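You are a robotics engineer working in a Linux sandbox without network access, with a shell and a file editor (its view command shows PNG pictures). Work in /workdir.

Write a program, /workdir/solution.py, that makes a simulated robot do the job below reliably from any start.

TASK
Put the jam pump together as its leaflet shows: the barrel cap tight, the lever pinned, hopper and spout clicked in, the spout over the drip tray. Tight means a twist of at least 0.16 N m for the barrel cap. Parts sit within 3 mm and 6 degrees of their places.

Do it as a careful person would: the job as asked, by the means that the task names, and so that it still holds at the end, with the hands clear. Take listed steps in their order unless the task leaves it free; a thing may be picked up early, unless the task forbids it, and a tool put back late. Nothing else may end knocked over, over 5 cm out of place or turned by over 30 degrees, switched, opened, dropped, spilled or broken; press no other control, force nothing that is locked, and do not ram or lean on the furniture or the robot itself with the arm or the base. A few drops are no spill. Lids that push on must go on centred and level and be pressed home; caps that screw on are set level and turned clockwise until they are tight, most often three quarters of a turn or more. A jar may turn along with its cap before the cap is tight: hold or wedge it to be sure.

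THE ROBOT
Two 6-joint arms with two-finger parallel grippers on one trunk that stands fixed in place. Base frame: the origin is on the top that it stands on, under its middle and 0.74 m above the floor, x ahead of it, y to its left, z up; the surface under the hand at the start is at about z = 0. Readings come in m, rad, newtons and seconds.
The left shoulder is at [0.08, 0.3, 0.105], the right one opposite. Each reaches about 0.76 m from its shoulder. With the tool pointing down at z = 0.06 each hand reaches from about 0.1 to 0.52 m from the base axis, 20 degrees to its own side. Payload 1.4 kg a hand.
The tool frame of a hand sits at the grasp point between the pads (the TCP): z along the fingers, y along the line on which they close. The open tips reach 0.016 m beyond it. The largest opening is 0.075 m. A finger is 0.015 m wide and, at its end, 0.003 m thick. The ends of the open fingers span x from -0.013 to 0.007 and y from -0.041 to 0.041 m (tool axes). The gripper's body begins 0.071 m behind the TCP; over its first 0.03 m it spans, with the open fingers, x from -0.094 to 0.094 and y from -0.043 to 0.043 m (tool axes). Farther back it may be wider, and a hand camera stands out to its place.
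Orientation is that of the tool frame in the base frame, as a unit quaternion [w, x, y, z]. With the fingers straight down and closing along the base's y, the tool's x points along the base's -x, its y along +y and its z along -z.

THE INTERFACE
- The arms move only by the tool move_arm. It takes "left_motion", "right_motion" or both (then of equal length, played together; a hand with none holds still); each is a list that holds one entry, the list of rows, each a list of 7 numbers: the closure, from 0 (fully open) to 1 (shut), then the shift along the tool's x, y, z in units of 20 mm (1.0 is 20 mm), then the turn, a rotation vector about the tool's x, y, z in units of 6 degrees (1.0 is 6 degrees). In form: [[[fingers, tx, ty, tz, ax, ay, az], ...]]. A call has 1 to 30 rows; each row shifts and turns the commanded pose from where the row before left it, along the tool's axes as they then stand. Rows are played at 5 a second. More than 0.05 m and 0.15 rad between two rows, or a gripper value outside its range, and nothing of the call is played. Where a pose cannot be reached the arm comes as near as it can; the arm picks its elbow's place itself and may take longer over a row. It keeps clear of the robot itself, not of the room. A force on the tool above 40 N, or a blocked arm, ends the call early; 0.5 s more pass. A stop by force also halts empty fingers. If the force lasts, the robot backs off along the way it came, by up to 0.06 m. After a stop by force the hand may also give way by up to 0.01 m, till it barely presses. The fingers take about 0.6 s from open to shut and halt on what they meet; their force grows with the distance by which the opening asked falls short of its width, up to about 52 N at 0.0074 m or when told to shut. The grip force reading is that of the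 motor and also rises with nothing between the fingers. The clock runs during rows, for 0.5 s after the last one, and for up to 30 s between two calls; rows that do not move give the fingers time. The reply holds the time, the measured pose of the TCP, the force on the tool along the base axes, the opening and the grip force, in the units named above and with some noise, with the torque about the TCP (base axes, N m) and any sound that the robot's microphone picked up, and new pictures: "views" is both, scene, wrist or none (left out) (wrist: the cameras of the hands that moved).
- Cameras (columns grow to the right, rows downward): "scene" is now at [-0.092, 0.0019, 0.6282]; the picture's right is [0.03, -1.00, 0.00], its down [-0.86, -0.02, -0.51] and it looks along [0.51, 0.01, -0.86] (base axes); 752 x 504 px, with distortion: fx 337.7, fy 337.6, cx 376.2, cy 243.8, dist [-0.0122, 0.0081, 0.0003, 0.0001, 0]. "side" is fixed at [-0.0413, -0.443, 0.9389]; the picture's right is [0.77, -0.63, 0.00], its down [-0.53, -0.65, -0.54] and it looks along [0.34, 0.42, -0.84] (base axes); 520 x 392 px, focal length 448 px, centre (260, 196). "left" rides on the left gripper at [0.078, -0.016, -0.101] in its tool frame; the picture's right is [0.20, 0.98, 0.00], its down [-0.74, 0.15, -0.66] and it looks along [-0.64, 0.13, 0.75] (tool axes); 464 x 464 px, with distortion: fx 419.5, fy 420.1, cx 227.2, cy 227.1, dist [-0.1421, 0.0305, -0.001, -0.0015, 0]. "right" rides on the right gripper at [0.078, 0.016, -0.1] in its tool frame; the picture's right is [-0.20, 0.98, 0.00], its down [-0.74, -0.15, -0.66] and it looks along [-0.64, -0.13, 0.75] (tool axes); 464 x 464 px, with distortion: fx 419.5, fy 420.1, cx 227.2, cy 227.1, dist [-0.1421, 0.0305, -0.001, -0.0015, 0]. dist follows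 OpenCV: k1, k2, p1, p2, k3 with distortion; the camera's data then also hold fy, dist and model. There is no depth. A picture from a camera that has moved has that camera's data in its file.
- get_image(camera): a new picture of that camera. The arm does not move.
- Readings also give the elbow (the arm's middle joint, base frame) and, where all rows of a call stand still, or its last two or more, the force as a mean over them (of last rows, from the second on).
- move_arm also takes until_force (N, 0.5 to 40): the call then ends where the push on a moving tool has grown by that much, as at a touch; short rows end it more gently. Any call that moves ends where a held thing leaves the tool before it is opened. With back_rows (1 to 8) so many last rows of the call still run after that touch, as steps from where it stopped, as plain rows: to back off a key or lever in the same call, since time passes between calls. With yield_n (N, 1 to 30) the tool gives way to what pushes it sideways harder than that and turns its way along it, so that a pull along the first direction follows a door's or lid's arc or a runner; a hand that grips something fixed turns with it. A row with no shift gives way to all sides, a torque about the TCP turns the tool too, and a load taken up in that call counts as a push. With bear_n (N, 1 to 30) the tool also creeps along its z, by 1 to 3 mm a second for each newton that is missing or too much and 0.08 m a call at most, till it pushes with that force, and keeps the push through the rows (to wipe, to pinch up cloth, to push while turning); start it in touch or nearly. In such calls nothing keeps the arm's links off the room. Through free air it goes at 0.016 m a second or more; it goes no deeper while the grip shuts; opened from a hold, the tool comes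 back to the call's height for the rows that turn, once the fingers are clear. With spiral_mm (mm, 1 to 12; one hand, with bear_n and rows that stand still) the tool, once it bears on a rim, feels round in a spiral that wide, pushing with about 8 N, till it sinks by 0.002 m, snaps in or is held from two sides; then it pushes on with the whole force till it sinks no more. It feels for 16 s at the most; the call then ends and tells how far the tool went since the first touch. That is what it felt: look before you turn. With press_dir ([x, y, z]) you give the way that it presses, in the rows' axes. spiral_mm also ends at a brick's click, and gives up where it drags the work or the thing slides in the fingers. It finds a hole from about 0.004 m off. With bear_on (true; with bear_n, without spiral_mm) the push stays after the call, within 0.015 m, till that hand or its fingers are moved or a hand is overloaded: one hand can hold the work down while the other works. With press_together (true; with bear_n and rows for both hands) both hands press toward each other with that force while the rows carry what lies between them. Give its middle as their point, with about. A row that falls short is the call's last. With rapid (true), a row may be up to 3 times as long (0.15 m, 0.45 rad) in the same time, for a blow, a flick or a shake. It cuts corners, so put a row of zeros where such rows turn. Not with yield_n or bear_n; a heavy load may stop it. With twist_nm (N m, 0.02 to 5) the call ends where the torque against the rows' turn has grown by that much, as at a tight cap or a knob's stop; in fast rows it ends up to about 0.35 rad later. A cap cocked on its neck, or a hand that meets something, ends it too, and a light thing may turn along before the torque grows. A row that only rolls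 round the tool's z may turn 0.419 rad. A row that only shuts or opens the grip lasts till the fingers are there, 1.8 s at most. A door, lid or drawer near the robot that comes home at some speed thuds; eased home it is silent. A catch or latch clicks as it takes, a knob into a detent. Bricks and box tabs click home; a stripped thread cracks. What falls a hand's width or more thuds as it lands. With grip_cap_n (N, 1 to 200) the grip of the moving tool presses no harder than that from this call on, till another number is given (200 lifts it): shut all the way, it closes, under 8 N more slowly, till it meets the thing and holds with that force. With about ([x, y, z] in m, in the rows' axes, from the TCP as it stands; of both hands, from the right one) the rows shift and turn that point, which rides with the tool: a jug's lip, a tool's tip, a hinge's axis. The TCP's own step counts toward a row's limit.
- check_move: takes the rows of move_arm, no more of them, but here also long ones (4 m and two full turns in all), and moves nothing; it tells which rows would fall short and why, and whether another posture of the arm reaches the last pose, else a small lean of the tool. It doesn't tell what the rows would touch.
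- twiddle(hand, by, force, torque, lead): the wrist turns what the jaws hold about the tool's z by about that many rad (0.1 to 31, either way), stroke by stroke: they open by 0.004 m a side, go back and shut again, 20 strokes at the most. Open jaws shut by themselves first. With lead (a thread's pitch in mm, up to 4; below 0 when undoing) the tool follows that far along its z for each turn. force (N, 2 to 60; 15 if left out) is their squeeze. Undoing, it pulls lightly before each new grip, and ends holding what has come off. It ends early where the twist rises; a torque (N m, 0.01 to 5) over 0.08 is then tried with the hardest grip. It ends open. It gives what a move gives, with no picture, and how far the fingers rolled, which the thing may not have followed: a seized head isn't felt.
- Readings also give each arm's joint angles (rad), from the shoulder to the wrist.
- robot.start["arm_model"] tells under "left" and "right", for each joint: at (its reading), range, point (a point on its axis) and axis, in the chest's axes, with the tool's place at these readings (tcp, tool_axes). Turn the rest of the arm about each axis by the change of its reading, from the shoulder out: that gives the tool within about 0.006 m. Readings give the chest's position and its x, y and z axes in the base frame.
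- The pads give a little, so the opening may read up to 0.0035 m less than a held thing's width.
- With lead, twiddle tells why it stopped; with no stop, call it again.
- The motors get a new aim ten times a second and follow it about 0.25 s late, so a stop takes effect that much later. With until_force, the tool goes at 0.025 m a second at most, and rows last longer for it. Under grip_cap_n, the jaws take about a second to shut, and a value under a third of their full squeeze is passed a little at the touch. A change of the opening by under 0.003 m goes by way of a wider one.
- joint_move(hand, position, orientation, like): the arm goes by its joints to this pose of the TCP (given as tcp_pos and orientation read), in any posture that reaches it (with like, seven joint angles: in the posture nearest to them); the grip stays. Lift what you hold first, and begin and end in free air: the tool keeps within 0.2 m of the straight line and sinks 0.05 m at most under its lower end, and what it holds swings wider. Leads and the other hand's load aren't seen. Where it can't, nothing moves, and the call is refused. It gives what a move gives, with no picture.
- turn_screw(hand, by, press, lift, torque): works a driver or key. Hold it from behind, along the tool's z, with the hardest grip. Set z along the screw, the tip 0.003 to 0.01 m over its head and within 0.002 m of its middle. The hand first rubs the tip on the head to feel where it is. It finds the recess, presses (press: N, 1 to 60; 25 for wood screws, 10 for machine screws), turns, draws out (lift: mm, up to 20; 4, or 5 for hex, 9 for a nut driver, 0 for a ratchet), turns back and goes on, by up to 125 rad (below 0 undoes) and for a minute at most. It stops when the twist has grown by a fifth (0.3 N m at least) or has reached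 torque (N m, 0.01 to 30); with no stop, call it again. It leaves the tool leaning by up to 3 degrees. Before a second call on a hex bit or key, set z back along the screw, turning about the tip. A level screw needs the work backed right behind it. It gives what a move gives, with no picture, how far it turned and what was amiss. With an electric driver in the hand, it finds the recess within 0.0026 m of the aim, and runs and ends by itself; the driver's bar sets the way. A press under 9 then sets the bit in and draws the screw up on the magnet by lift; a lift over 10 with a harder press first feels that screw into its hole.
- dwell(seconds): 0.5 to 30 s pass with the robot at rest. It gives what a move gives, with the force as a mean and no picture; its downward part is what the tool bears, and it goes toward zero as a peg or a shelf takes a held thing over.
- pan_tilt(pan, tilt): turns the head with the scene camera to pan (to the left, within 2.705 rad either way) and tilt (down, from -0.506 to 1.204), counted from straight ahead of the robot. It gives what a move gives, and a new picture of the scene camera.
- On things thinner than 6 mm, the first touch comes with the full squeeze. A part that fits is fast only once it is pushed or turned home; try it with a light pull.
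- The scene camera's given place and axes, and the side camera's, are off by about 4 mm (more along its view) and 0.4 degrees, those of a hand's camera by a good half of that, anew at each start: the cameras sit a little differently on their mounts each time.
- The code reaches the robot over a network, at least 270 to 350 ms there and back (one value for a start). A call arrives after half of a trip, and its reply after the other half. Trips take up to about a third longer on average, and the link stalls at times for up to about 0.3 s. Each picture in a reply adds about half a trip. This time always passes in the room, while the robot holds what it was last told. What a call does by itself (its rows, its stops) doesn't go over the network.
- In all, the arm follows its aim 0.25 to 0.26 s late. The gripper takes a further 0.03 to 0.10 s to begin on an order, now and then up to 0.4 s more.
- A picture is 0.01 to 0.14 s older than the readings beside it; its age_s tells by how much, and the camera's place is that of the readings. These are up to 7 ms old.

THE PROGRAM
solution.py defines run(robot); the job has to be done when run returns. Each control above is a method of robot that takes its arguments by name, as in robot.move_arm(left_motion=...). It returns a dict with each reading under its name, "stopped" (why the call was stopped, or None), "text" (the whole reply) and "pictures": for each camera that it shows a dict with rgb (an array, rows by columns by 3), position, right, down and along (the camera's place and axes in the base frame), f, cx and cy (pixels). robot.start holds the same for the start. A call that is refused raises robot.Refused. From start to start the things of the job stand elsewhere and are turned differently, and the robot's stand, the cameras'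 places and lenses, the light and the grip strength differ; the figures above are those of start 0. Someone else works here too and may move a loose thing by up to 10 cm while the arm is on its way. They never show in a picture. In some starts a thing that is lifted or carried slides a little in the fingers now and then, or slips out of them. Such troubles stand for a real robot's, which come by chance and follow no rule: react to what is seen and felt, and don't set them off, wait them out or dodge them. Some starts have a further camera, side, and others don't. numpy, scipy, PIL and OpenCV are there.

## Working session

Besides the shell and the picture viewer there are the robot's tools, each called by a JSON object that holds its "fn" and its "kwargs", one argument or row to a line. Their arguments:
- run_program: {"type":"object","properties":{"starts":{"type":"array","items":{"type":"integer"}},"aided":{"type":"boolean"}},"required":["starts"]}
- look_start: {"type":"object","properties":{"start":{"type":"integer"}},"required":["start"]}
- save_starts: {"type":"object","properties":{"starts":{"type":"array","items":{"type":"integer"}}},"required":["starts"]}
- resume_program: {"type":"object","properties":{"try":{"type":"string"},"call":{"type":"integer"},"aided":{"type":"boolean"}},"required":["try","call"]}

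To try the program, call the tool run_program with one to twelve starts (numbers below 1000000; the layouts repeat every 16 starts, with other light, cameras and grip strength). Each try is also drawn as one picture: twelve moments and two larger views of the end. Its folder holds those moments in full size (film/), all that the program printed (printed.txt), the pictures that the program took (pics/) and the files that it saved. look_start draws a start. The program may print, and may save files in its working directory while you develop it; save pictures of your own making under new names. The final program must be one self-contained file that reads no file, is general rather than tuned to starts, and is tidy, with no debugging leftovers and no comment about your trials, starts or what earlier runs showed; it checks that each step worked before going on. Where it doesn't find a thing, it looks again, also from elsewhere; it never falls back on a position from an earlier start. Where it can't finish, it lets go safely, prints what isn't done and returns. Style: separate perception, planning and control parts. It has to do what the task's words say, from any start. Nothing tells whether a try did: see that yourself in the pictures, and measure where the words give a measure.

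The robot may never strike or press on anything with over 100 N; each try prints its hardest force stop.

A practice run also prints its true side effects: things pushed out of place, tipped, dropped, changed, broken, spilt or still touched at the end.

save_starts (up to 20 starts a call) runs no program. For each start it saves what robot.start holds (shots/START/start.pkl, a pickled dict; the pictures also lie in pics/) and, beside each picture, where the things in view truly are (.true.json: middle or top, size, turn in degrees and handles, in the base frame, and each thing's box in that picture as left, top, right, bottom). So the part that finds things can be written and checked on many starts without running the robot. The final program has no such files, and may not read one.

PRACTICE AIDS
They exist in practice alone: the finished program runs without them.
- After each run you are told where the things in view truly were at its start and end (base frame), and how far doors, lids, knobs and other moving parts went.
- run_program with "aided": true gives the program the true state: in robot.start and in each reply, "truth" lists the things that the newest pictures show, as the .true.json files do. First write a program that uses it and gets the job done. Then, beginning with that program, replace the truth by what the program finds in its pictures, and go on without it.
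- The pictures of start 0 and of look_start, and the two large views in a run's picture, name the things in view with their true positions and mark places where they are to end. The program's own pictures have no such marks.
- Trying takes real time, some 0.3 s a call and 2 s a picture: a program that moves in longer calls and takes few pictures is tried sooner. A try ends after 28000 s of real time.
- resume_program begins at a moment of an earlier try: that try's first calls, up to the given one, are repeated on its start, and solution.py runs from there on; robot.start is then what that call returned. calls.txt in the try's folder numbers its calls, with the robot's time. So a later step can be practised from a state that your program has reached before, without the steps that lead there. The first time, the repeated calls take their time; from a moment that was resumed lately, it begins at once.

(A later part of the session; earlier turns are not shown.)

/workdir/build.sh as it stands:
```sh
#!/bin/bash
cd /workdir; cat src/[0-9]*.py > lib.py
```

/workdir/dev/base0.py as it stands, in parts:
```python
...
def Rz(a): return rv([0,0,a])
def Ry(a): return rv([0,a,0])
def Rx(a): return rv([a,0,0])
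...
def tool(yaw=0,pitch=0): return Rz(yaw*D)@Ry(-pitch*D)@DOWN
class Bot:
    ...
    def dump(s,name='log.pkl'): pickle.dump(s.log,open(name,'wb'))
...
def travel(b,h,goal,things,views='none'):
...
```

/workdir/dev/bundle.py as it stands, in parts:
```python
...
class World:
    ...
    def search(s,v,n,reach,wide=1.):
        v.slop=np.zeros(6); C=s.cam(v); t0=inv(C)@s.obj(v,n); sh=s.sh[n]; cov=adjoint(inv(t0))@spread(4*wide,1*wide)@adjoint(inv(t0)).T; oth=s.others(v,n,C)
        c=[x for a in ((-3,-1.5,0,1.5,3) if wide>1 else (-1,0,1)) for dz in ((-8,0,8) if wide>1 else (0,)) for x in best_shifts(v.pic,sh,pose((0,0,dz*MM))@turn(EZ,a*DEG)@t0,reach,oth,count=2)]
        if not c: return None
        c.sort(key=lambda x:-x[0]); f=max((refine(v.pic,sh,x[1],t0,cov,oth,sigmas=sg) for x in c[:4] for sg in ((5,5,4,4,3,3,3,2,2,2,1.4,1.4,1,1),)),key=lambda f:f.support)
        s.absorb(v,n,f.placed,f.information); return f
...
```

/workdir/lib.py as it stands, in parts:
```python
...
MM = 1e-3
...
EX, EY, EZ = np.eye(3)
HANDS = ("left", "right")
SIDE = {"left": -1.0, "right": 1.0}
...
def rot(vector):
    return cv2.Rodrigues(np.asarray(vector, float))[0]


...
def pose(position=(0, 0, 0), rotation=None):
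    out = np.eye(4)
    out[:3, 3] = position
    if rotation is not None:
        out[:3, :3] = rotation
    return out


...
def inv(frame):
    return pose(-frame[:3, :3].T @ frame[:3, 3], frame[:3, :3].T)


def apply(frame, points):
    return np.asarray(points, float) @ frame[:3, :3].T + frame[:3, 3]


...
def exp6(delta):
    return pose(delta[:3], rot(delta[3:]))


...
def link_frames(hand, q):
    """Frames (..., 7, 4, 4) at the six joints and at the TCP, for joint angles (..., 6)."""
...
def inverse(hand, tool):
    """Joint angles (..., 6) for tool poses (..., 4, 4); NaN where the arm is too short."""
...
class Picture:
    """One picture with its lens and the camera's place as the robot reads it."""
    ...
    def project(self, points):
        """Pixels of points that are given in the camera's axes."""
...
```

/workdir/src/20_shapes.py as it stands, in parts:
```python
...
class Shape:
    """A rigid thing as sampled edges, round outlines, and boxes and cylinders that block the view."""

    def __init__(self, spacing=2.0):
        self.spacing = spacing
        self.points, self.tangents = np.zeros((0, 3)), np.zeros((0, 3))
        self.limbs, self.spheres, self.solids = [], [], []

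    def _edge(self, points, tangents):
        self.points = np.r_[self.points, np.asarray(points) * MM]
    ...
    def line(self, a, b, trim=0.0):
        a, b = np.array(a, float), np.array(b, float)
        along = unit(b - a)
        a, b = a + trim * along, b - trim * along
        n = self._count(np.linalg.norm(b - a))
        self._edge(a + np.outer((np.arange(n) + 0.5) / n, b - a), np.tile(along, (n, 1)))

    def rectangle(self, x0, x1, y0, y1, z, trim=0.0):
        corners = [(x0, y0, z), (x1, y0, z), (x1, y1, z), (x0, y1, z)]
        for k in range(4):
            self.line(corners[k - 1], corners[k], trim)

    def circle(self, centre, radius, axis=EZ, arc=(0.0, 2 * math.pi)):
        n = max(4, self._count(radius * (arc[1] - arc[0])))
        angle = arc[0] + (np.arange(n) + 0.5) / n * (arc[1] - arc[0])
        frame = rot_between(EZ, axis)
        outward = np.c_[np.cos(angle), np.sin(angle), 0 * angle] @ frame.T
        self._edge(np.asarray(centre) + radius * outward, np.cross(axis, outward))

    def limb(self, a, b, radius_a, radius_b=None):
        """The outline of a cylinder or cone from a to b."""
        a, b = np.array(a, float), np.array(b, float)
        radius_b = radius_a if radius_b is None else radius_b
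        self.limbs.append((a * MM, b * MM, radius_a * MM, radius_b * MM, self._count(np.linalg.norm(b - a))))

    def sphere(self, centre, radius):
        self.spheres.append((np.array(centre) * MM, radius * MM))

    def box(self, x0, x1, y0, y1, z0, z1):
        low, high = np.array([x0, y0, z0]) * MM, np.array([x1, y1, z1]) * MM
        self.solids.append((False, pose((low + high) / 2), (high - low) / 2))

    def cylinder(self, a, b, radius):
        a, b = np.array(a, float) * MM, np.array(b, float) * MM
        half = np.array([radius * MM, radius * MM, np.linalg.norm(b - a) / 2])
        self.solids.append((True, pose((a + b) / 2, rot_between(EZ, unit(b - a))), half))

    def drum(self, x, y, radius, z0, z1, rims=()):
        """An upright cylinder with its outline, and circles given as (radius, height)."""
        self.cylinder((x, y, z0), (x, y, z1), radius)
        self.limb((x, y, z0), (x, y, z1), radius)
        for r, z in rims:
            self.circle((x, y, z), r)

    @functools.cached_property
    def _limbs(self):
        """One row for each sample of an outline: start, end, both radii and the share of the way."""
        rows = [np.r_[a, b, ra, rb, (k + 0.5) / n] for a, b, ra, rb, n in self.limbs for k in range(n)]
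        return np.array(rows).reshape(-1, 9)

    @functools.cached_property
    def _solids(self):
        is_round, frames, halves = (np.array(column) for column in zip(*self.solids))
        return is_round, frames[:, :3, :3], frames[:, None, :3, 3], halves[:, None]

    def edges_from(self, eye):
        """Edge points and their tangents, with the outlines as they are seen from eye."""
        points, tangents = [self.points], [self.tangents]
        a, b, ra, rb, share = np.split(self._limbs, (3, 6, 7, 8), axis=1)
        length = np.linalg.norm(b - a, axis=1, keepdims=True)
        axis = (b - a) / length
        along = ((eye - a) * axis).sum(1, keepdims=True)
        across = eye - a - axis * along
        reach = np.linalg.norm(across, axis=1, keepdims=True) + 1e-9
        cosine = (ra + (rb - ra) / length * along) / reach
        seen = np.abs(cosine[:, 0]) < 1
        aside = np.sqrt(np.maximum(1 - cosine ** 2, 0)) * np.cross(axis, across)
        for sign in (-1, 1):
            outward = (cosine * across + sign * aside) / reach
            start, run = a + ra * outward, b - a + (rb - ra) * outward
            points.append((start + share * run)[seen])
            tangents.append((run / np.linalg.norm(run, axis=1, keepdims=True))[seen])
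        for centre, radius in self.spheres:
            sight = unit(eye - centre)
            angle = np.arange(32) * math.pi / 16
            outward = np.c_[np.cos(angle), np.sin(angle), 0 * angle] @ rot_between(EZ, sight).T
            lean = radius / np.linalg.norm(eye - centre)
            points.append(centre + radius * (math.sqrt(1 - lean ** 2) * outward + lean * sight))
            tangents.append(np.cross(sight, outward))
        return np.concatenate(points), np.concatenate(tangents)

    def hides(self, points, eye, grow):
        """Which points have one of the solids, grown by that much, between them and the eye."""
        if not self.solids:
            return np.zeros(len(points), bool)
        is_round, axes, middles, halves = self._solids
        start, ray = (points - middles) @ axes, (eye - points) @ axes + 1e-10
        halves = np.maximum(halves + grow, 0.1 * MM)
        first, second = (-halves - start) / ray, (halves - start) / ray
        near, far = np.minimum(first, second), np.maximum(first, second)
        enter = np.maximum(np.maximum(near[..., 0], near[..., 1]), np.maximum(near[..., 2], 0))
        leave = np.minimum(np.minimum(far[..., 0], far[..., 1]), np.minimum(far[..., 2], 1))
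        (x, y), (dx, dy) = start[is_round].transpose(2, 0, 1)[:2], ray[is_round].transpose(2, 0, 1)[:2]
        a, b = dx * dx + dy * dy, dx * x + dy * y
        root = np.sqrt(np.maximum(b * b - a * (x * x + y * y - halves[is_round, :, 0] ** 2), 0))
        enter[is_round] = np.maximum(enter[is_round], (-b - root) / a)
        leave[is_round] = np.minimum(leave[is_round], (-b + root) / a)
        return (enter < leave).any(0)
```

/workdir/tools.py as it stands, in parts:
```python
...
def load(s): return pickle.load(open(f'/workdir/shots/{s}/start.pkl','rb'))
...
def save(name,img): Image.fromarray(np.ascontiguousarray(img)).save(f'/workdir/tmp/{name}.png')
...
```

View /workdir/tmp/a.png

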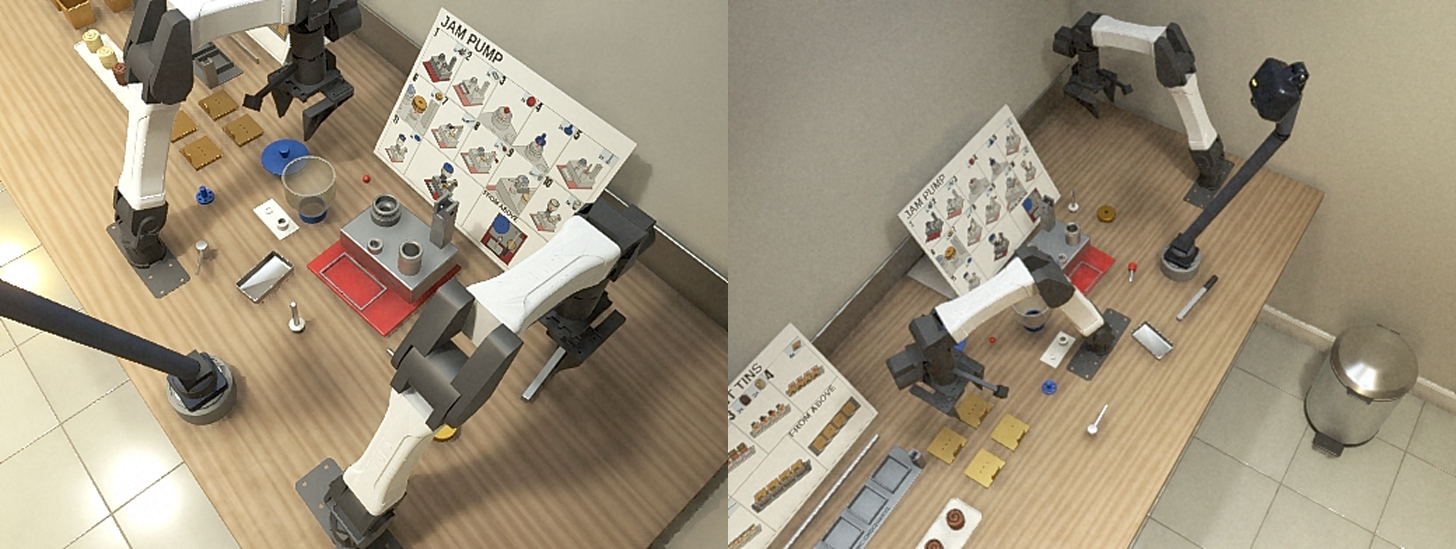

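```bash
cd /workdir && python3 - <<'EOF'
s=open('src/20_shapes.py').read()
s=s.replace('''        self.limbs, self.spheres, self.solids = [], [], []
''','''        self.limbs, self.spheres, self.solids = [], [], []
        self.opaque = None
''')
s=s.replace('''    def drum(self''','''    def rod(self, a, b, radius):
        self.cylinder(a, b, radius)
        self.limb(a, b, radius)

    def slab(self, x0, x1, y0, y1, z0, z1, radius):
        """A box with rounded edges; its outline depends on where it is seen from."""
        r = radius
        self.box(x0 + r, x1 - r, y0 + r, y1 - r, z0, z1)
        self.box(x0, x1, y0 + r, y1 - r, z0 + r, z1 - r)
        self.box(x0 + r, x1 - r, y0, y1, z0 + r, z1 - r)
        corners = [(x0 + r, y0 + r), (x1 - r, y0 + r), (x1 - r, y1 - r), (x0 + r, y1 - r)]
        for k in range(4):
            self.limb((*corners[k - 1], z1 - r), (*corners[k], z1 - r), r)
            self.limb((*corners[k], z0 + r), (*corners[k], z1 - r), r)

    def rounded_rectangle(self, a, b, radius, z):
        for k, (x, y) in enumerate(((1, 1), (-1, 1), (-1, -1), (1, -1))):
            self.circle((x * (a - radius), y * (b - radius), z), radius, arc=(k * math.pi / 2, (k + 1) * math.pi / 2))
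        for sign in (-1, 1):
            self.line((sign * a, radius - b, z), (sign * a, b - radius, z))
            self.line((radius - a, sign * b, z), (a - radius, sign * b, z))

    def drum(self''')
s=s.replace('''        is_round, axes, middles, halves = self._solids
        start''','''        is_round, axes, middles, halves = (column[:self.opaque] for column in self._solids)
        start''')
s=s.replace('''    def edges_from(self''','''    @functools.cached_property
    def cloud(self):
        """Points on the surface, about a centimetre apart."""
        points = np.concatenate([self.edges_from(eye)[0] for eye in (EX, EY, EX + EY, EX - EY)])
        return points[np.unique(np.rint(points / 0.009), axis=0, return_index=True)[1]]

    @functools.cached_property
    def bounds(self):
        _, axes, middles, halves = self._solids
        reach = halves @ np.abs(axes).transpose(0, 2, 1)
        return (middles - reach).min((0, 1)), (middles + reach).max((0, 1))

    def distance(self, points):
        """How far each point is from the nearest solid; negative inside."""
        is_round, axes, middles, halves = self._solids
        local = np.abs((points - middles) @ axes)
        local[is_round, :, 0] = np.hypot(local[is_round, :, 0], local[is_round, :, 1])
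        local[is_round, :, 1] = 0
        beyond = local - halves
        inside = np.minimum(np.maximum(np.maximum(beyond[..., 0], beyond[..., 1]), beyond[..., 2]), 0)
        outside = np.maximum(beyond, 0)
        return (np.sqrt(np.einsum("kni,kni->kn", outside, outside)) + inside).min(0)

    def edges_from(self''')
s=s.replace('''"""A rigid thing as sampled edges, round outlines, and boxes and cylinders that block the view."""''','''"""A rigid thing as sampled edges, round outlines, and the boxes and cylinders that fill it.

    The first `opaque` solids (all, if that is None) block the view.
    """''')
open('src/20_shapes.py','w').write(s)
EOF
cat > src/22_parts.py <<'EOF'
# ======================================================================================
# The pump's parts. Each frame lies on the table under its part; the base's x points to its back.
# ======================================================================================

NECK, BARREL, SOCKET, HINGE, TRAY_BAY = (54.3, 52.3), (5.3, -52.1), (-9.9, 14.2), (80.7, -52.1), (-63.3, 13.1)
HINGE_HEIGHT = 148.4


def base_shape():
    s = Shape(2.5)
    s.slab(-98, 83.3, -98, 98, 0, 10, 4)
    s.slab(-24.7, 91.3, -87.9, 87.9, 10, 59, 1.5)
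    s.rectangle(-94.1, -32.5, -38.8, 65, 16, trim=1)
    s.rectangle(-92.1, -34.5, -36.8, 63, 16, trim=1)
    s.spacing = 2.0
    s.drum(*NECK, 27, 59, 76.1, rims=[(27, 76.1), (27, 59)])
    s.drum(*NECK, 22.9, 76.1, 91.7, rims=[(22.9, 91.7), (17.6, 91.0)])
    s.drum(*BARREL, 19.2, 59, 109.3, rims=[(18, 111.2), (15.2, 111.2), (19.2, 59)])
    s.drum(*SOCKET, 13, 59, 73.9, rims=[(12.8, 73.9), (8.7, 73.9), (13, 59)])
    front, back, right, left, floor, top = 68.9, 96.0, -65.8, -38.3, 139.4, 164.5
    s.box(front, back, right, left, 59, floor)
    s.line((front, right, floor), (front, left, floor))
    s.line((front, right, 59), (front, left, 59))
    for y, inward in ((right, 1), (left, -1)):
        s.box(front, back, *sorted((y, y + 7.2 * inward)), floor, top)
        s.line((front, y, 59), (front, y, top))
        s.line((back, y, 59), (back, y, top))
        s.line((front, y + 7.2 * inward, floor), (front, y + 7.2 * inward, top - 3))
        s.line((front, y, top), (back, y, top))
        s.line((front, y + 4.8 * inward, top), (back, y + 4.8 * inward, top))
        s.line((front, y, 59), (back - 5, y, 59))
        s.circle((HINGE[0], y, HINGE_HEIGHT), 4.3, EY)
    return s


def tray_shape():
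    s = Shape(2.0)
    s.rounded_rectangle(26.2, 48.2, 6.7, 17)
    s.rounded_rectangle(25.0, 47.0, 5.5, 17)
    s.rounded_rectangle(25.4, 47.5, 6.7, 0)
    s.box(-25.2, 25.2, -47.2, 47.2, 0, 16.5)
    return s


def ball_shape():
    s = Shape()
    s.sphere((0, 0, 8), 8)
    s.cylinder((0, 0, 2.5), (0, 0, 13.5), 5.5)
    return s


def cage_shape():
    s = Shape(1.2)
    s.drum(0, 0, 17.4, 0, 6.5, rims=[(17.4, 6.5), (17.4, 1.5)])
    s.drum(0, 0, 5.9, 6.5, 29, rims=[(5.4, 30)])
    return s


def piston_shape():
    s = Shape(1.2)
    s.drum(0, 0, 12.9, 1, 14.7, rims=[(12.9, 14.7), (12.8, 1.1), (13, 6.1), (13, 8.4)])
    s.drum(0, 0, 4.95, 14.7, 79, rims=[(3.9, 80)])
    return s


def cap_shape():
    s = Shape(1.5)
    s.drum(0, 0, 24.7, 0, 14, rims=[(24.7, 0)])
    s.drum(0, 0, 23.9, 14, 18, rims=[(23.9, 18), (5.3, 18)])
    return s


def lever_shape():
    """Its origin is under the hole; the handle points along -x."""
    s = Shape(2.0)
    s.box(-101.4, 9.8, -5.85, 5.85, 0, 17.7)
    s.rectangle(-101.4, 9.8, -5.85, 5.85, 17.7, trim=0.5)
    for y in (-5.85, 5.85):
        s.line((-101.4, y, 0.2), (9.8, y, 0.2))
        s.line((9.8, y, 0), (9.8, y, 17.7))
        s.circle((0, y, 9), 4.5, EY)
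    s.rod((-150, 0, 9), (-102, 0, 9), 8.8)
    s.circle((-152.5, 0, 9), 7.4, EX)
    s.circle((-101.4, 0, 9), 8.8, EX)
    return s


def pin_shape():
    """Its origin is under the head's inner face; the shaft points along y."""
    s = Shape(1.2)
    corners = [(10.9 * math.cos(k * math.pi / 3), 9.5 + 10.9 * math.sin(k * math.pi / 3)) for k in range(6)]
    for k, (x, z) in enumerate(corners):
        s.line((x, -21, z), (x, 0, z), trim=1.5)
        for y in (-21, 0):
            s.line((x, y, z), (corners[k - 1][0], y, corners[k - 1][1]), trim=1)
    s.cylinder((0, -21, 9.5), (0, 0, 9.5), 9.8)
    s.rod((0, 0, 9.5), (0, 29.5, 9.5), 3.9)
    s.limb((0, 29.5, 9.5), (0, 33.1, 9.5), 3.9, 2.3)
    s.circle((0, 33.1, 9.5), 2.3, EY)
    return s


def spout_shape():
    """Its origin is under the stem; the tube points along -x."""
    s = Shape(1.5)
    s.drum(0, 0, 10.9, 14.4, 40, rims=[(10, 41), (10.9, 14.4)])
    s.drum(0, 0, 6.8, 0, 14.4, rims=[(6.8, 0)])
    s.rod((-11, 0, 32), (-46, 0, 32), 3.7)
    s.limb((-46, 0, 32), (-62, 0, 29), 3.5, 2.4)
    s.cylinder((-46, 0, 32), (-62, 0, 29), 2.5)
    return s


def hopper_shape():
    s = Shape(2.0)
    s.drum(0, 0, 26.8, 0, 19.5, rims=[(26.8, 0), (26.8, 19.5), (23.1, 19.5)])
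    s.opaque = 1
    s.limb((0, 0, 19.5), (0, 0, 64), 27.6, 46.1)
    s.drum(0, 0, 46.1, 64, 104, rims=[(47.1, 104), (42.9, 104)])
    s.cylinder((0, 0, 19.5), (0, 0, 42), 35)
    s.cylinder((0, 0, 42), (0, 0, 64), 44)
    return s


def lid_shape():
    s = Shape(2.0)
    s.drum(0, 0, 47.6, 7.5, 10.4, rims=[(47.6, 7.7), (47.6, 10.4)])
    s.cylinder((0, 0, 0), (0, 0, 7.5), 41)
    s.spacing = 1.2
    s.drum(0, 0, 6.8, 14, 23.7)
    s.drum(0, 0, 10.7, 23.7, 32.5, rims=[(10.7, 23.7), (10.5, 33)])
    return s


def leaflet_shape():
    """The board on its easel, with the origin under the middle of its lower edge."""
    s = Shape(6.0)
    corners = [(0, -210, 2), (0, 210, 2), (97, 210, 265), (97, -210, 265)]
    for k in range(4):
        s.line(corners[k - 1], corners[k], trim=3)
    s.solids.append((False, pose((0.051, 0, 0.1325), rot(EY * math.atan2(97, 263))), np.array([0.003, 0.21, 0.141])))
    s.box(97, 193, -210, 210, 0, 200)
    return s


SHAPES = {"base": base_shape(), "tray": tray_shape(), "ball": ball_shape(), "cage": cage_shape(),
          "piston": piston_shape(), "cap": cap_shape(), "lever": lever_shape(), "pin": pin_shape(),
          "spout": spout_shape(), "hopper": hopper_shape(), "lid": lid_shape(), "leaflet": leaflet_shape()}


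EOF
cat > src/24_body.py <<'EOF'
# ======================================================================================
# The robot's body as spheres (written in mm)
# ======================================================================================

CAMERA_MOUNT = {"left": exp6(np.array([0.0781, -0.0161, -0.1006, -0.5994, -0.4877, 1.304])),
                "right": exp6(np.array([0.0781, 0.0163, -0.0996, -0.514, -0.633, 1.6898]))}
FULL_OPENING = 0.075
FINGER_SLICES = ((16, -7.5, 6.5, 2.1), (0, -19.5, 7.4, 4.3), (-14, -30, 8, 6.3), (-32, -43, 8.5, 13.5),
                 (-52, -60, 9, 21.5), (-62, -68, 9, 25))  # z, back and front x, and thickness at the front


def _chain(link, a, b, radius, count, spreads=0):
    return [(link, *point, radius, spreads) for point in np.linspace(a, b, count)]


def _arm_spheres(hand):
    """Rows of link, centre, radius and the share of the opening by which the sphere moves along y."""
    rows = []
    for sign in (-1, 1):
        for z, back, front, thick in FINGER_SLICES:
            rows += _chain(6, (front - thick / 2, sign * thick / 2, z - (thick / 2 if z > 0 else 0)),
                           (back + thick / 4, sign * thick / 4, z - (thick / 2 if z > 0 else 0)), thick / 2, 3, sign / 2)
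        rows += _chain(6, (-10, sign * 22, -66), (-60, sign * 22, -66), 9, 3, sign / 2)
    fingers = len(rows)
    for y in (-33, 0, 33):
        rows += _chain(6, (-8, y, -80), (-78, y, -80), 15, 4)
    rows += _chain(6, (-44, 0, -105), (-44, 0, -180), 32, 4) + _chain(6, (-84, 0, -100), (-84, 0, -100), 19, 1)
    rows += _chain(6, (0, 0, -118), (60, 12 * SIDE[hand], -120), 11, 4)
    rows += _chain(6, (84, 16 * SIDE[hand], -107), (84, 16 * SIDE[hand], -107), 19, 1)
    hand_end = len(rows)
    rows += _chain(3, (-45, 0, 74), (-75, 0, 74), 35, 2) + _chain(3, (-40, 0, 30), (0, 0, 0), 38, 2)
    rows += _chain(2, (-60, 0, 210), (-60, 0, 100), 33, 4)
    forearm_end = len(rows)
    rows += _chain(2, (-55, 0, 55), (0, 0, 0), 48, 3) + _chain(1, (0, 0, 215), (0, 0, 45), 37, 6)
    rows += _chain(0, (20, 0, 105), (10, 0, 70), 46, 2) + _chain(0, (0, 0, 30), (0, 0, 30), 46, 1)
    rows = np.array(rows)
    return rows[:, 0].astype(int), rows[:, 1:4] * MM, rows[:, 4] * MM, rows[:, 5], (fingers, hand_end, forearm_end)


ARM_SPHERES = {hand: _arm_spheres(hand) for hand in HANDS}
FINGERS_END, HAND_END, FOREARM_END = ARM_SPHERES["left"][4]
SPHERE_RADII = ARM_SPHERES["left"][2]


def hand_spheres(hand, opening):
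    """Centres of the gripper's spheres in the tool frame."""
    _, centres, _, spreads, _ = ARM_SPHERES[hand]
    return (centres + np.outer(spreads * opening, EY))[:HAND_END]


def arm_spheres(hand, frames, opening):
    """Centres (..., spheres, 3) for link frames (..., 7, 4, 4)."""
    links, centres, _, spreads, _ = ARM_SPHERES[hand]
    centres = centres + np.outer(spreads * opening, EY)
    out = np.empty(frames.shape[:-3] + centres.shape)
    for link in np.unique(links):
        frame = frames[..., link, :, :]
        out[..., links == link, :] = centres[links == link] @ frame[..., :3, :3].swapaxes(-1, -2) + frame[..., None, :3, 3]
    return out


def stand_shape():
    """The head's mast and the plates that the arms stand on."""
    s = Shape()
    s.cylinder((0, 0, 0), (0, 0, 75), 47)
    s.cylinder((0, 0, 60), (-165, 0, 560), 22)
    s.cylinder((-130, 0, 540), (-130, 0, 700), 75)
    for y in (-300, 300):
        s.box(22, 98, y - 102, y + 102, 0, 8)
    return s


STAND = stand_shape()


EOF
./build.sh; cat > dev/selfcol.py <<'EOF'
import sys,re; sys.path.insert(0,'/workdir')
from dev.models import *
ims=[]
for s in (0,13):
    r=load(s); pic=Picture(r['pictures']['side']); im=up(gam(pic.rgb),1.5); T=inv(pic.frame)
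    for h in HANDS:
        c=apply(T,arm_spheres(h,link_frames(h,qof(r,h)),.075))
        for p,z,R in zip(pic.project(c),c[:,2],SPHERE_RADII): cv2.circle(im,tuple(np.rint(p*1.5).astype(int)),int(R/z*pic.focal[0]*1.5+.5),(0,255,0),1)
    for p,R in [(p,22) for p in np.linspace((0,0,60),(-165,0,560),8)]+[((-130,0,620),75),((0,0,30),47)]+[((x,y,8),2) for x in (22,98) for y in (198,402,-198,-402)]:
        c=apply(T,np.array(p)*MM); cv2.circle(im,tuple(np.rint(pic.project(c)*1.5).astype(int)),int(R*MM/c[2]*pic.focal[0]*1.5+.5),(255,0,255),1)
    ims.append(im)
save('a',np.hstack(ims))
C=pickle.load(open('runs/006_start4/chk.pkl','rb')); R=SPHERE_RADII; rows=[]
for qa,q,text,ql in C:
    m=re.search(r'short: row (\d+)',text); first=int(m.group(1)) if m else 13
    Q=qa+(q-qa)*np.linspace(0,1,13)[1:,None]; S=arm_spheres('right',link_frames('right',Q),.0375)
    L=arm_spheres('left',link_frames('left',np.delete(ql,2)-[0,0,0,0,np.pi/2,0]),.075)
    for k in range(min(first,12)):
        d=np.linalg.norm(S[k,:HAND_END,None]-S[k,None,FOREARM_END:],axis=2)-R[:HAND_END,None]-R[FOREARM_END:]
        d2=np.linalg.norm(S[k,:HAND_END,None]-S[k,None,FOREARM_END-4:FOREARM_END],axis=2)-R[:HAND_END,None]-R[FOREARM_END-4:FOREARM_END]
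        dl=(np.linalg.norm(S[k,:,None]-L,axis=2)-R[:,None]-R).min()
        rows.append((k+1==first,d.min(),(STAND.distance(S[k,:FOREARM_END])-R[:FOREARM_END]).min(),d2.min(),dl,*np.unravel_index(d.argmin(),d.shape),*Q[k]))
A=np.array(rows); bad=A[:,0]>0; m=A[:,1:3].min(1)
print('bad',np.percentile(m[bad],[50,75,90,95,100])*1000,'good',np.percentile(m[~bad],[0,.5,1,2,5])*1000,'forearm good min',A[~bad,3].min())
print((A[bad][np.argsort(-m[bad])[:14],1:]*np.r_[[1000]*4,[1]*8]).round(1))
EOF
python3 dev/selfcol.py
```

```text
bad [-5.99  0.87 10.05 13.78 23.94] good [-13.89  -1.77   1.52   4.43  14.31] forearm good min 0.008398346770463208
[[ 34.3  23.9  22.4 334.7  42.    9.    1.   -0.1   2.6   1.   -0.6   1. ]
 [ 34.   17.7  12.2 262.4  12.    9.    1.5  -0.1   2.3   1.3   0.4   1.4]
 [ 17.1  28.4  27.7 480.7  55.    9.   -0.4  -0.3   2.8   1.    1.1  -1. ]
 [ 16.3  31.3  16.7 319.6  40.    9.    1.9  -0.2   2.6   1.2   0.6  -0.8]
 [ 34.5  16.2  30.9 351.6  63.    8.    0.8   0.    2.7   0.7  -1.    0.4]
 [ 41.3  15.6  13.  275.6   0.   10.    1.2   0.1   2.3   1.3   0.2   1. ]
 [ 14.1  40.5  24.6 350.7  63.   10.    1.5  -0.8   2.7   1.   -0.9  -1.2]
 [ 34.6  13.5  28.9 278.4  63.    9.    1.1   0.    2.4   1.   -1.2  -1. ]
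 [ 13.   21.3  21.9 351.2  63.   10.    0.8  -0.1   2.6   1.1  -0.8  -1.3]
 [ 12.8  24.4  17.  323.6  63.   10.    1.3  -0.2   2.5   1.4   1.    1.5]
 [173.2  12.2  34.  152.2  57.    0.    1.5  -0.3   2.5  -0.3  -0.8  -1.5]
 [ 42.9  11.9  22.  268.8  63.   10.    1.1   0.9   2.1   1.3  -1.3  -1.1]
 [140.1  11.   29.6 241.7  50.    9.    1.5  -0.5   2.5   0.5  -0.5  -1.2]
 [ 10.1 128.3  21.  448.   63.    7.    0.3  -0.3   2.4   1.1   0.8  -0.1]]
```

View /workdir/tmp/a.png

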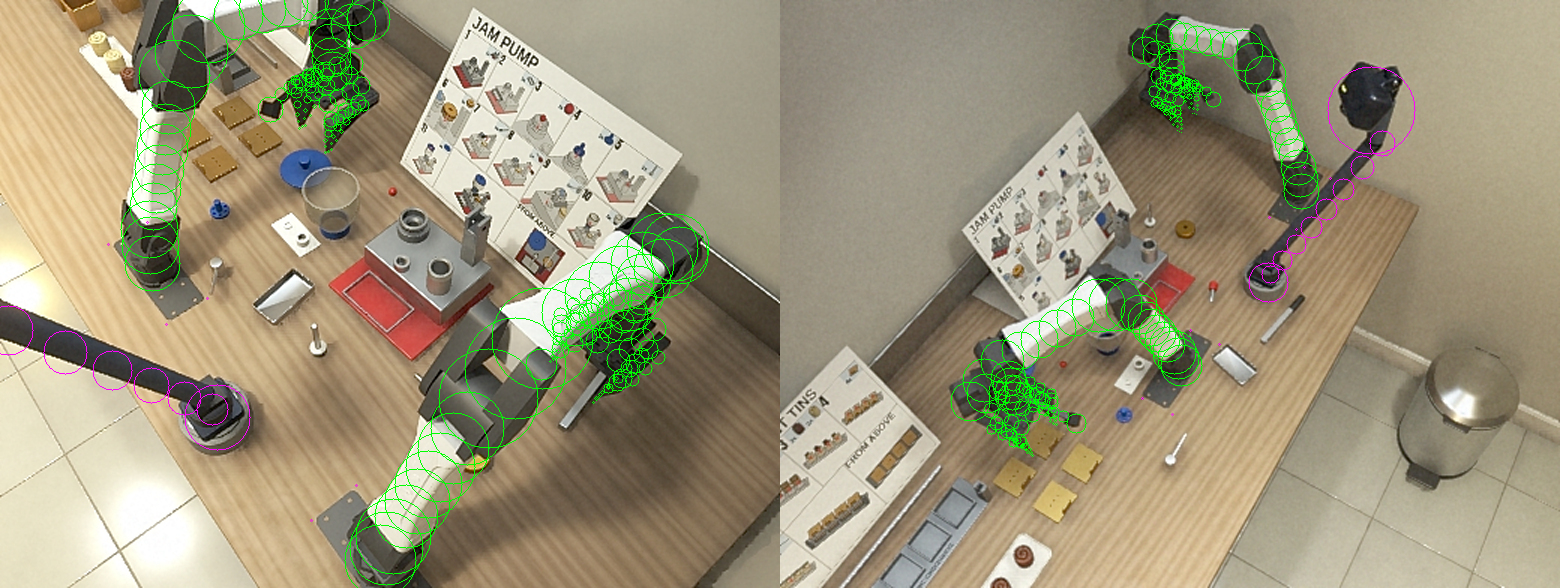

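```bash
cd /workdir && sed -i 's/(0, 0, 60), (-165, 0, 560), 22/(0, 0, 60), (-140, 0, 560), 24/; s/s.box(22, 98, y - 102, y + 102, 0, 8)/s.box(22, 100, y - 102, y + 102, 0, 8)/' src/24_body.py && ./build.sh && cp dev/base0.py solution.py && cat >> solution.py <<'EOF'
def run(robot):
    b=Bot(robot); T=robot.start['truth']; rng=np.random.default_rng(1); L=[]; h='right'
    def mv(tag,p,R,hold=0,**kw):
        rows=b.rows(h,np.array(p),R,None,kw.pop('step',.04),hold=hold); r=robot.move_arm(right_motion=[rows],**kw); b.last=r
        b.cmd[h]=(np.array(p),R); L.append((tag,b.cmd[h],{k:v for k,v in r.items() if k!='pictures'}))
        if r['stopped']: b.cmd[h]=b.pose(h)
    b.grip[h]=1.
    for p0,R in ((np.array([.33,-.10,.20]),tool(35,30)),(np.array([.25,-.42,.06]),tool(-20,10))):
        travel(b,h,(p0,R),T); p=p0.copy()
        for k in range(45):
            d=rng.normal(size=3); d*=rng.choice([.5,1,2,4,8])*1e-3/np.linalg.norm(d); p=p+d-(p-p0)*.1
            mv('rand',p,R,hold=k%3)
        for ax in range(3):
            for sg in (1,-1):
                for k in range(7): p=p+sg*.001*np.eye(3)[ax]; mv('ramp%d'%ax,p,R)
    p=np.array([.36,-.45,.035]); R=tool(-25,15); travel(b,h,(p,R),T)
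    for k in range(16):
        p=p-[0,0,.002]; mv('push',p,R,hold=2)
        if abs(b.last['right_contact_force'][2])>25: break
    for k in range(8): p=p+[0,0,.003]; mv('push',p,R,hold=2)
    for f in (3,6,10):
        mv('up',[.36,-.45,.05],R); mv('until%d'%f,[.36,-.45,.005],R,until_force=f,step=.003)
    mv('up',[.36,-.45,.06],R)
    pickle.dump(L,open('log.pkl','wb'))
EOF
```

```text
(no output)
```

{"fn": "run_program", "kwargs": {
  "starts": [4],
  "aided": true
}}

```text
start 4: the program ran to its end; ended at 276 s after 207 calls; force stops 0; side effects: none; picture: runs/008_start4/film.png
truly, at the start (base frame, m): jam pump base middle [0.36, 0.02, 0.083], turned -90.0 degrees; drip tray middle [0.103, -0.054, 0.009], turned -92.0 degrees; valve ball middle [0.212, 0.084, 0.008], turned 40.0 degrees; valve cage middle [0.225, 0.342, 0.015], turned 75.0 degrees; pump piston middle [0.358, -0.135, 0.04], turned -102.0 degrees; pump lever middle [0.487, -0.081, 0.009], turned -1.0 degrees; hinge pin middle [0.195, -0.186, 0.01], turned -119.0 degrees; hopper lid middle [0.381, 0.331, 0.017], turned -164.0 degrees; barrel cap middle [0.38, -0.262, 0.009], turned 63.0 degrees; filling spout middle [0.15, 0.168, 0.021], turned 139.0 degrees; jam hopper middle [0.462, 0.187, 0.052], turned 171.0 degrees; sliding lid middle [0.364, 0.446, 0.014], turned -90.0 degrees; sliding lid middle [0.264, 0.446, 0.014], turned -90.0 degrees; sliding lid middle [0.364, 0.542, 0.014], turned -90.0 degrees; sliding lid middle [0.264, 0.542, 0.014], turned -90.0 degrees; leaflet middle [0.629, 0.02, 0.133], turned -90.0 degrees
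truly, at the end (base frame, m): jam pump base middle [0.36, 0.02, 0.083], turned -90.0 degrees; drip tray middle [0.103, -0.054, 0.009], turned -92.0 degrees; valve ball middle [0.212, 0.084, 0.008], turned 40.0 degrees; valve cage middle [0.225, 0.342, 0.015], turned 75.0 degrees; pump piston middle [0.358, -0.135, 0.04], turned -102.0 degrees; pump lever middle [0.487, -0.081, 0.009], turned -1.0 degrees; hinge pin middle [0.195, -0.186, 0.01], turned -119.0 degrees; hopper lid middle [0.381, 0.331, 0.017], turned -164.0 degrees; barrel cap middle [0.38, -0.262, 0.009], turned 63.0 degrees; filling spout middle [0.15, 0.168, 0.021], turned 139.0 degrees; jam hopper middle [0.462, 0.187, 0.052], turned 171.0 degrees; sliding lid middle [0.364, 0.446, 0.014], turned -90.0 degrees; sliding lid middle [0.264, 0.446, 0.014], turned -90.0 degrees; sliding lid middle [0.364, 0.542, 0.014], turned -90.0 degrees; sliding lid middle [0.264, 0.542, 0.014], turned -90.0 degrees; leaflet middle [0.629, 0.02, 0.133], turned -90.0 degrees
nopath
```

```bash
cd /workdir
cat > tmp/v.py <<'EOF'
import sys; sys.path.insert(0,'/workdir')
from dev.models import *
L=pickle.load(open('runs/008_start4/log.pkl','rb')); h='right'
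Qc=np.array([inverse(h,pose(*l[1])) for l in L]); Qr=np.array([qof(l[2],h) for l in L])
Pc=np.array([l[1][0] for l in L]); Pr=np.array([l[2]['right_tcp_pos'] for l in L])
im=np.full((900,1400,3),255,np.uint8)
n=174
for j in range(6):
    for Q,col in ((Qc,(255,0,0)),(Qr,(0,0,255))):
        for a,b in ((0,87),(87,174)):
            y=(Q[a:b,j]-Qc[a:b,j].mean())/DEG; cv2.polylines(im,[np.c_[np.arange(a,b)*8,75+150*j-y*25].astype(np.int32)],False,col,1,cv2.LINE_AA)
save('a',im)
for a,b in ((0,87),(87,174)):
    print('q err deg mean',((Qr-Qc)[a:b]/DEG).mean(0),'sd',((Qr-Qc)[a:b]/DEG).std(0),'pos',((Pr-Pc)[a:b]*1e3).mean(0),((Pr-Pc)[a:b]*1e3).std(0))
for l,pc,pr in list(zip(L,Pc,Pr))[174:]: print(l[0],(pc[2]*1e3).round(1),(pr-pc)*1e3,l[2]['right_contact_force'],l[2]['stopped'] or '')
print(L[-2][2]['text'][:400])
EOF
python3 tmp/v.py
```

```text
q err deg mean [0.02 0.03 0.1  0.01 0.04 0.09] sd [0.14 0.18 0.22 0.16 0.16 0.15] pos [-0.19 -0.17 -0.69] [0.8  0.61 0.83]
q err deg mean [ 0.02  0.06  0.02 -0.09  0.07  0.06] sd [0.14 0.18 0.2  0.14 0.16 0.16] pos [ 0.18 -0.22 -0.26] [0.98 0.81 0.73]
push 33.0 [-2.5  0.3  0.6] [-0.8, -0.1, 0.6] 
push 31.0 [-1.4 -0.2  1.5] [0.0, 0.3, -1.0] 
push 29.0 [ 0.3 -0.9  2.4] [0.3, -1.1, 0.7] 
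push 27.0 [ 0.2 -0.8  2.1] [1.1, -0.5, 0.5] 
push 25.0 [ 0.8 -1.1  2.7] [-0.3, -1.2, 1.4] 
push 23.0 [ 0.7 -1.1  2.3] [0.4, 0.7, 0.3] 
push 21.0 [ 0.3 -0.5  2.1] [-1.6, 0.6, 0.3] 
push 19.0 [ 1.  -1.   2.5] [0.0, 0.3, 0.8] 
push 17.0 [ 0.7 -1.2  2.5] [0.1, 0.1, 0.3] 
push 15.0 [ 0.7 -1.   2.7] [-1.0, 0.1, 0.4] 
push 13.0 [ 0.9 -1.   2.3] [0.1, -0.7, 0.0] 
push 11.0 [ 1.3 -1.1  2.2] [-0.5, -0.6, 0.6] 
push 9.0 [ 1.3 -1.2  3.9] [-0.2, 0.7, 1.5] 
push 7.0 [ 1.5 -0.9  5.9] [0.0, 0.2, 4.1] 
push 5.0 [ 1.3 -1.1  7.9] [-1.1, 0.3, 6.1] 
push 3.0 [ 1.4 -1.1  9.8] [-1.0, 0.4, 6.6] 
push 6.0 [ 1.5 -0.9  6.9] [-0.1, -0.4, 4.5] 
push 9.0 [ 1.3 -1.1  3.9] [-1.1, -0.4, 2.2] 
push 12.0 [ 1.3 -1.2  1. ] [-0.1, -1.7, 0.0] 
push 15.0 [-0.3 -0.2 -1.5] [-1.3, -0.9, -0.4] 
push 18.0 [-0.9  0.  -2.6] [0.4, -0.1, -0.2] 
push 21.0 [-0.5 -0.4 -2.7] [0.7, 0.0, -1.3] 
push 24.0 [-0.9 -0.1 -2.9] [0.2, 0.8, -0.3] 
push 27.0 [-0.5 -0.1 -1.5] [0.0, 0.3, -0.8] 
up 50.0 [ 0.2 -0.4 -1. ] [-0.7, 0.3, -0.1] 
until3 5.0 [ 0.  -0.8  8.1] [-0.7, -0.8, 0.0] stopped in row 16 (right hand): the force on the tool changed by as much as was asked; the commanded pose now lies on the row's line, as far along as the tool got
up 50.0 [-0.3 -0.9 -2.1] [-2.3, 1.4, -1.2] 
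until6 5.0 [ 0.9 -0.7  8. ] [0.7, 0.5, -0.3] stopped in row 16 (right hand): the force on the tool changed by as much as was asked; the commanded pose now lies on the row's line, as far along as the tool got
up 50.0 [-0.7  0.5 -2.1] [0.4, -0.7, -0.9] 
until10 5.0 [ 1.1 -0.5  7.8] [-0.4, 0.9, 6.1] 
up 60.0 [ 1.   0.5 -2.1] [0.1, -1.0, -1.3] 
t: 274.0
left_tcp_pos: [0.3977, 0.297, 0.1268]
left_orientation: [-0.01, 0.001, 1.0, -0.001]
left_contact_force: [-0.9, 0.7, 0.5]
left_ft_torque: [0.0, 0.02, 0.0]
left_width: 0.075
left_grasp_force: 0.0
left_joint angles: [0.007, 0.452, 0.0, 1.264, 1.445, 1.569, 0.005]
left_elbow: [0.1959, 0.2989, 0.342]
right_tcp_pos: [0.3611, -0.4505, 0.0128]
right_orientation: [0.127, 0.215, 0.968, -0.028]
righ
```

View /workdir/tmp/a.png

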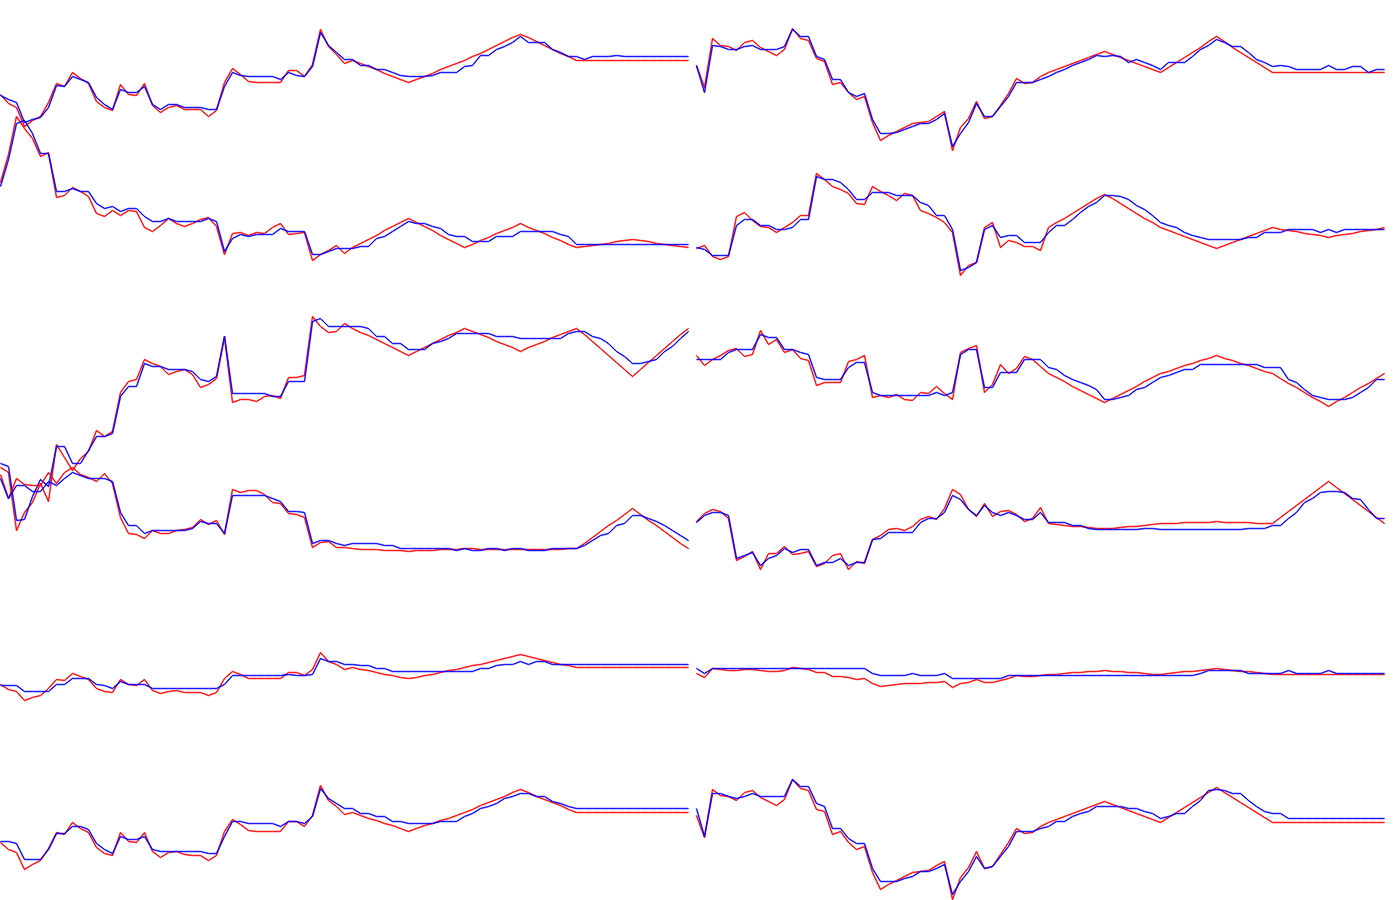

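```bash
cd /workdir && cp dev/base0.py solution.py && cat >> solution.py <<'EOF'
def run(robot):
    b=Bot(robot); T=robot.start['truth']; L=[]; h='right'
    def mv(tag,p,R,hold=0,**kw):
        rows=b.rows(h,np.array(p),R,None,kw.pop('step',.04),hold=hold); r=robot.move_arm(right_motion=[rows],**kw); b.last=r
        b.cmd[h]=(np.array(p),R); L.append((tag,b.cmd[h],{k:v for k,v in r.items() if k!='pictures'}))
        if r['stopped']: b.cmd[h]=b.pose(h)
    b.grip[h]=1.
    mv('go',[.33,-.42,.10],tool(-25,15))
    for i,R in enumerate((tool(-25,38),tool(-25,15)@Rx(.5),tool(-25,-10)@Rz(1.2)@Ry(.3))):
        p=np.array([.33,-.46,.07]); mv('go',p,R); p[2]=.025; mv('go',p,R)
        for k in range(10):
            p=p-[0,0,.004]; mv(i,p,R,hold=3)
            if abs(b.last['right_contact_force'][2])>17: break
        for d in ((0,.003,0),(0,-.003,0),(.003,0,0),(-.003,0,0)): mv(i,p+d,R,hold=3)
        p[2]=.07; mv('go',p,R)
    pickle.dump(L,open('log.pkl','wb'))
EOF
```

```text
(no output)
```

{"fn": "run_program", "kwargs": {
  "starts": [2],
  "aided": true
}}

```text
start 2: the program ran to its end; ended at 75 s after 47 calls; force stops 0; side effects: none; picture: runs/009_start2/film.png
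truly, at the start (base frame, m): jam pump base middle [0.36, 0.02, 0.083], turned -90.0 degrees; drip tray middle [0.227, 0.309, 0.009], turned 31.0 degrees; valve ball middle [0.475, 0.222, 0.008], turned -146.0 degrees; valve cage middle [0.181, 0.059, 0.015], turned 73.0 degrees; pump piston middle [0.166, -0.144, 0.04], turned 157.0 degrees; pump lever middle [0.486, -0.075, 0.009], turned -176.0 degrees; hinge pin middle [0.213, -0.064, 0.01], turned -92.0 degrees; hopper lid middle [0.488, 0.321, 0.017], turned 58.0 degrees; barrel cap middle [0.331, -0.188, 0.009], turned 4.0 degrees; filling spout middle [0.433, -0.161, 0.021], turned 9.0 degrees; jam hopper middle [0.396, 0.189, 0.052], turned -86.0 degrees; sliding lid middle [0.364, 0.446, 0.014], turned -90.0 degrees; sliding lid middle [0.264, 0.446, 0.014], turned -90.0 degrees; sliding lid middle [0.364, 0.542, 0.014], turned -90.0 degrees; sliding lid middle [0.264, 0.542, 0.014], turned -90.0 degrees; leaflet middle [0.629, 0.02, 0.133], turned -90.0 degrees
truly, at the end (base frame, m): jam pump base middle [0.36, 0.02, 0.083], turned -90.0 degrees; drip tray middle [0.227, 0.309, 0.009], turned 31.0 degrees; valve ball middle [0.475, 0.222, 0.008], turned -146.0 degrees; valve cage middle [0.181, 0.059, 0.015], turned 73.0 degrees; pump piston middle [0.166, -0.144, 0.04], turned 157.0 degrees; pump lever middle [0.486, -0.075, 0.009], turned -176.0 degrees; hinge pin middle [0.213, -0.064, 0.01], turned -92.0 degrees; hopper lid middle [0.488, 0.321, 0.017], turned 58.0 degrees; barrel cap middle [0.331, -0.188, 0.009], turned 4.0 degrees; filling spout middle [0.433, -0.161, 0.021], turned 9.0 degrees; jam hopper middle [0.396, 0.189, 0.052], turned -86.0 degrees; sliding lid middle [0.364,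 0.446, 0.014], turned -90.0 degrees; sliding lid middle [0.264, 0.446, 0.014], turned -90.0 degrees; sliding lid middle [0.364, 0.542, 0.014], turned -90.0 degrees; sliding lid middle [0.264, 0.542, 0.014], turned -90.0 degrees; leaflet middle [0.629, 0.02, 0.133], turned -90.0 degrees
```

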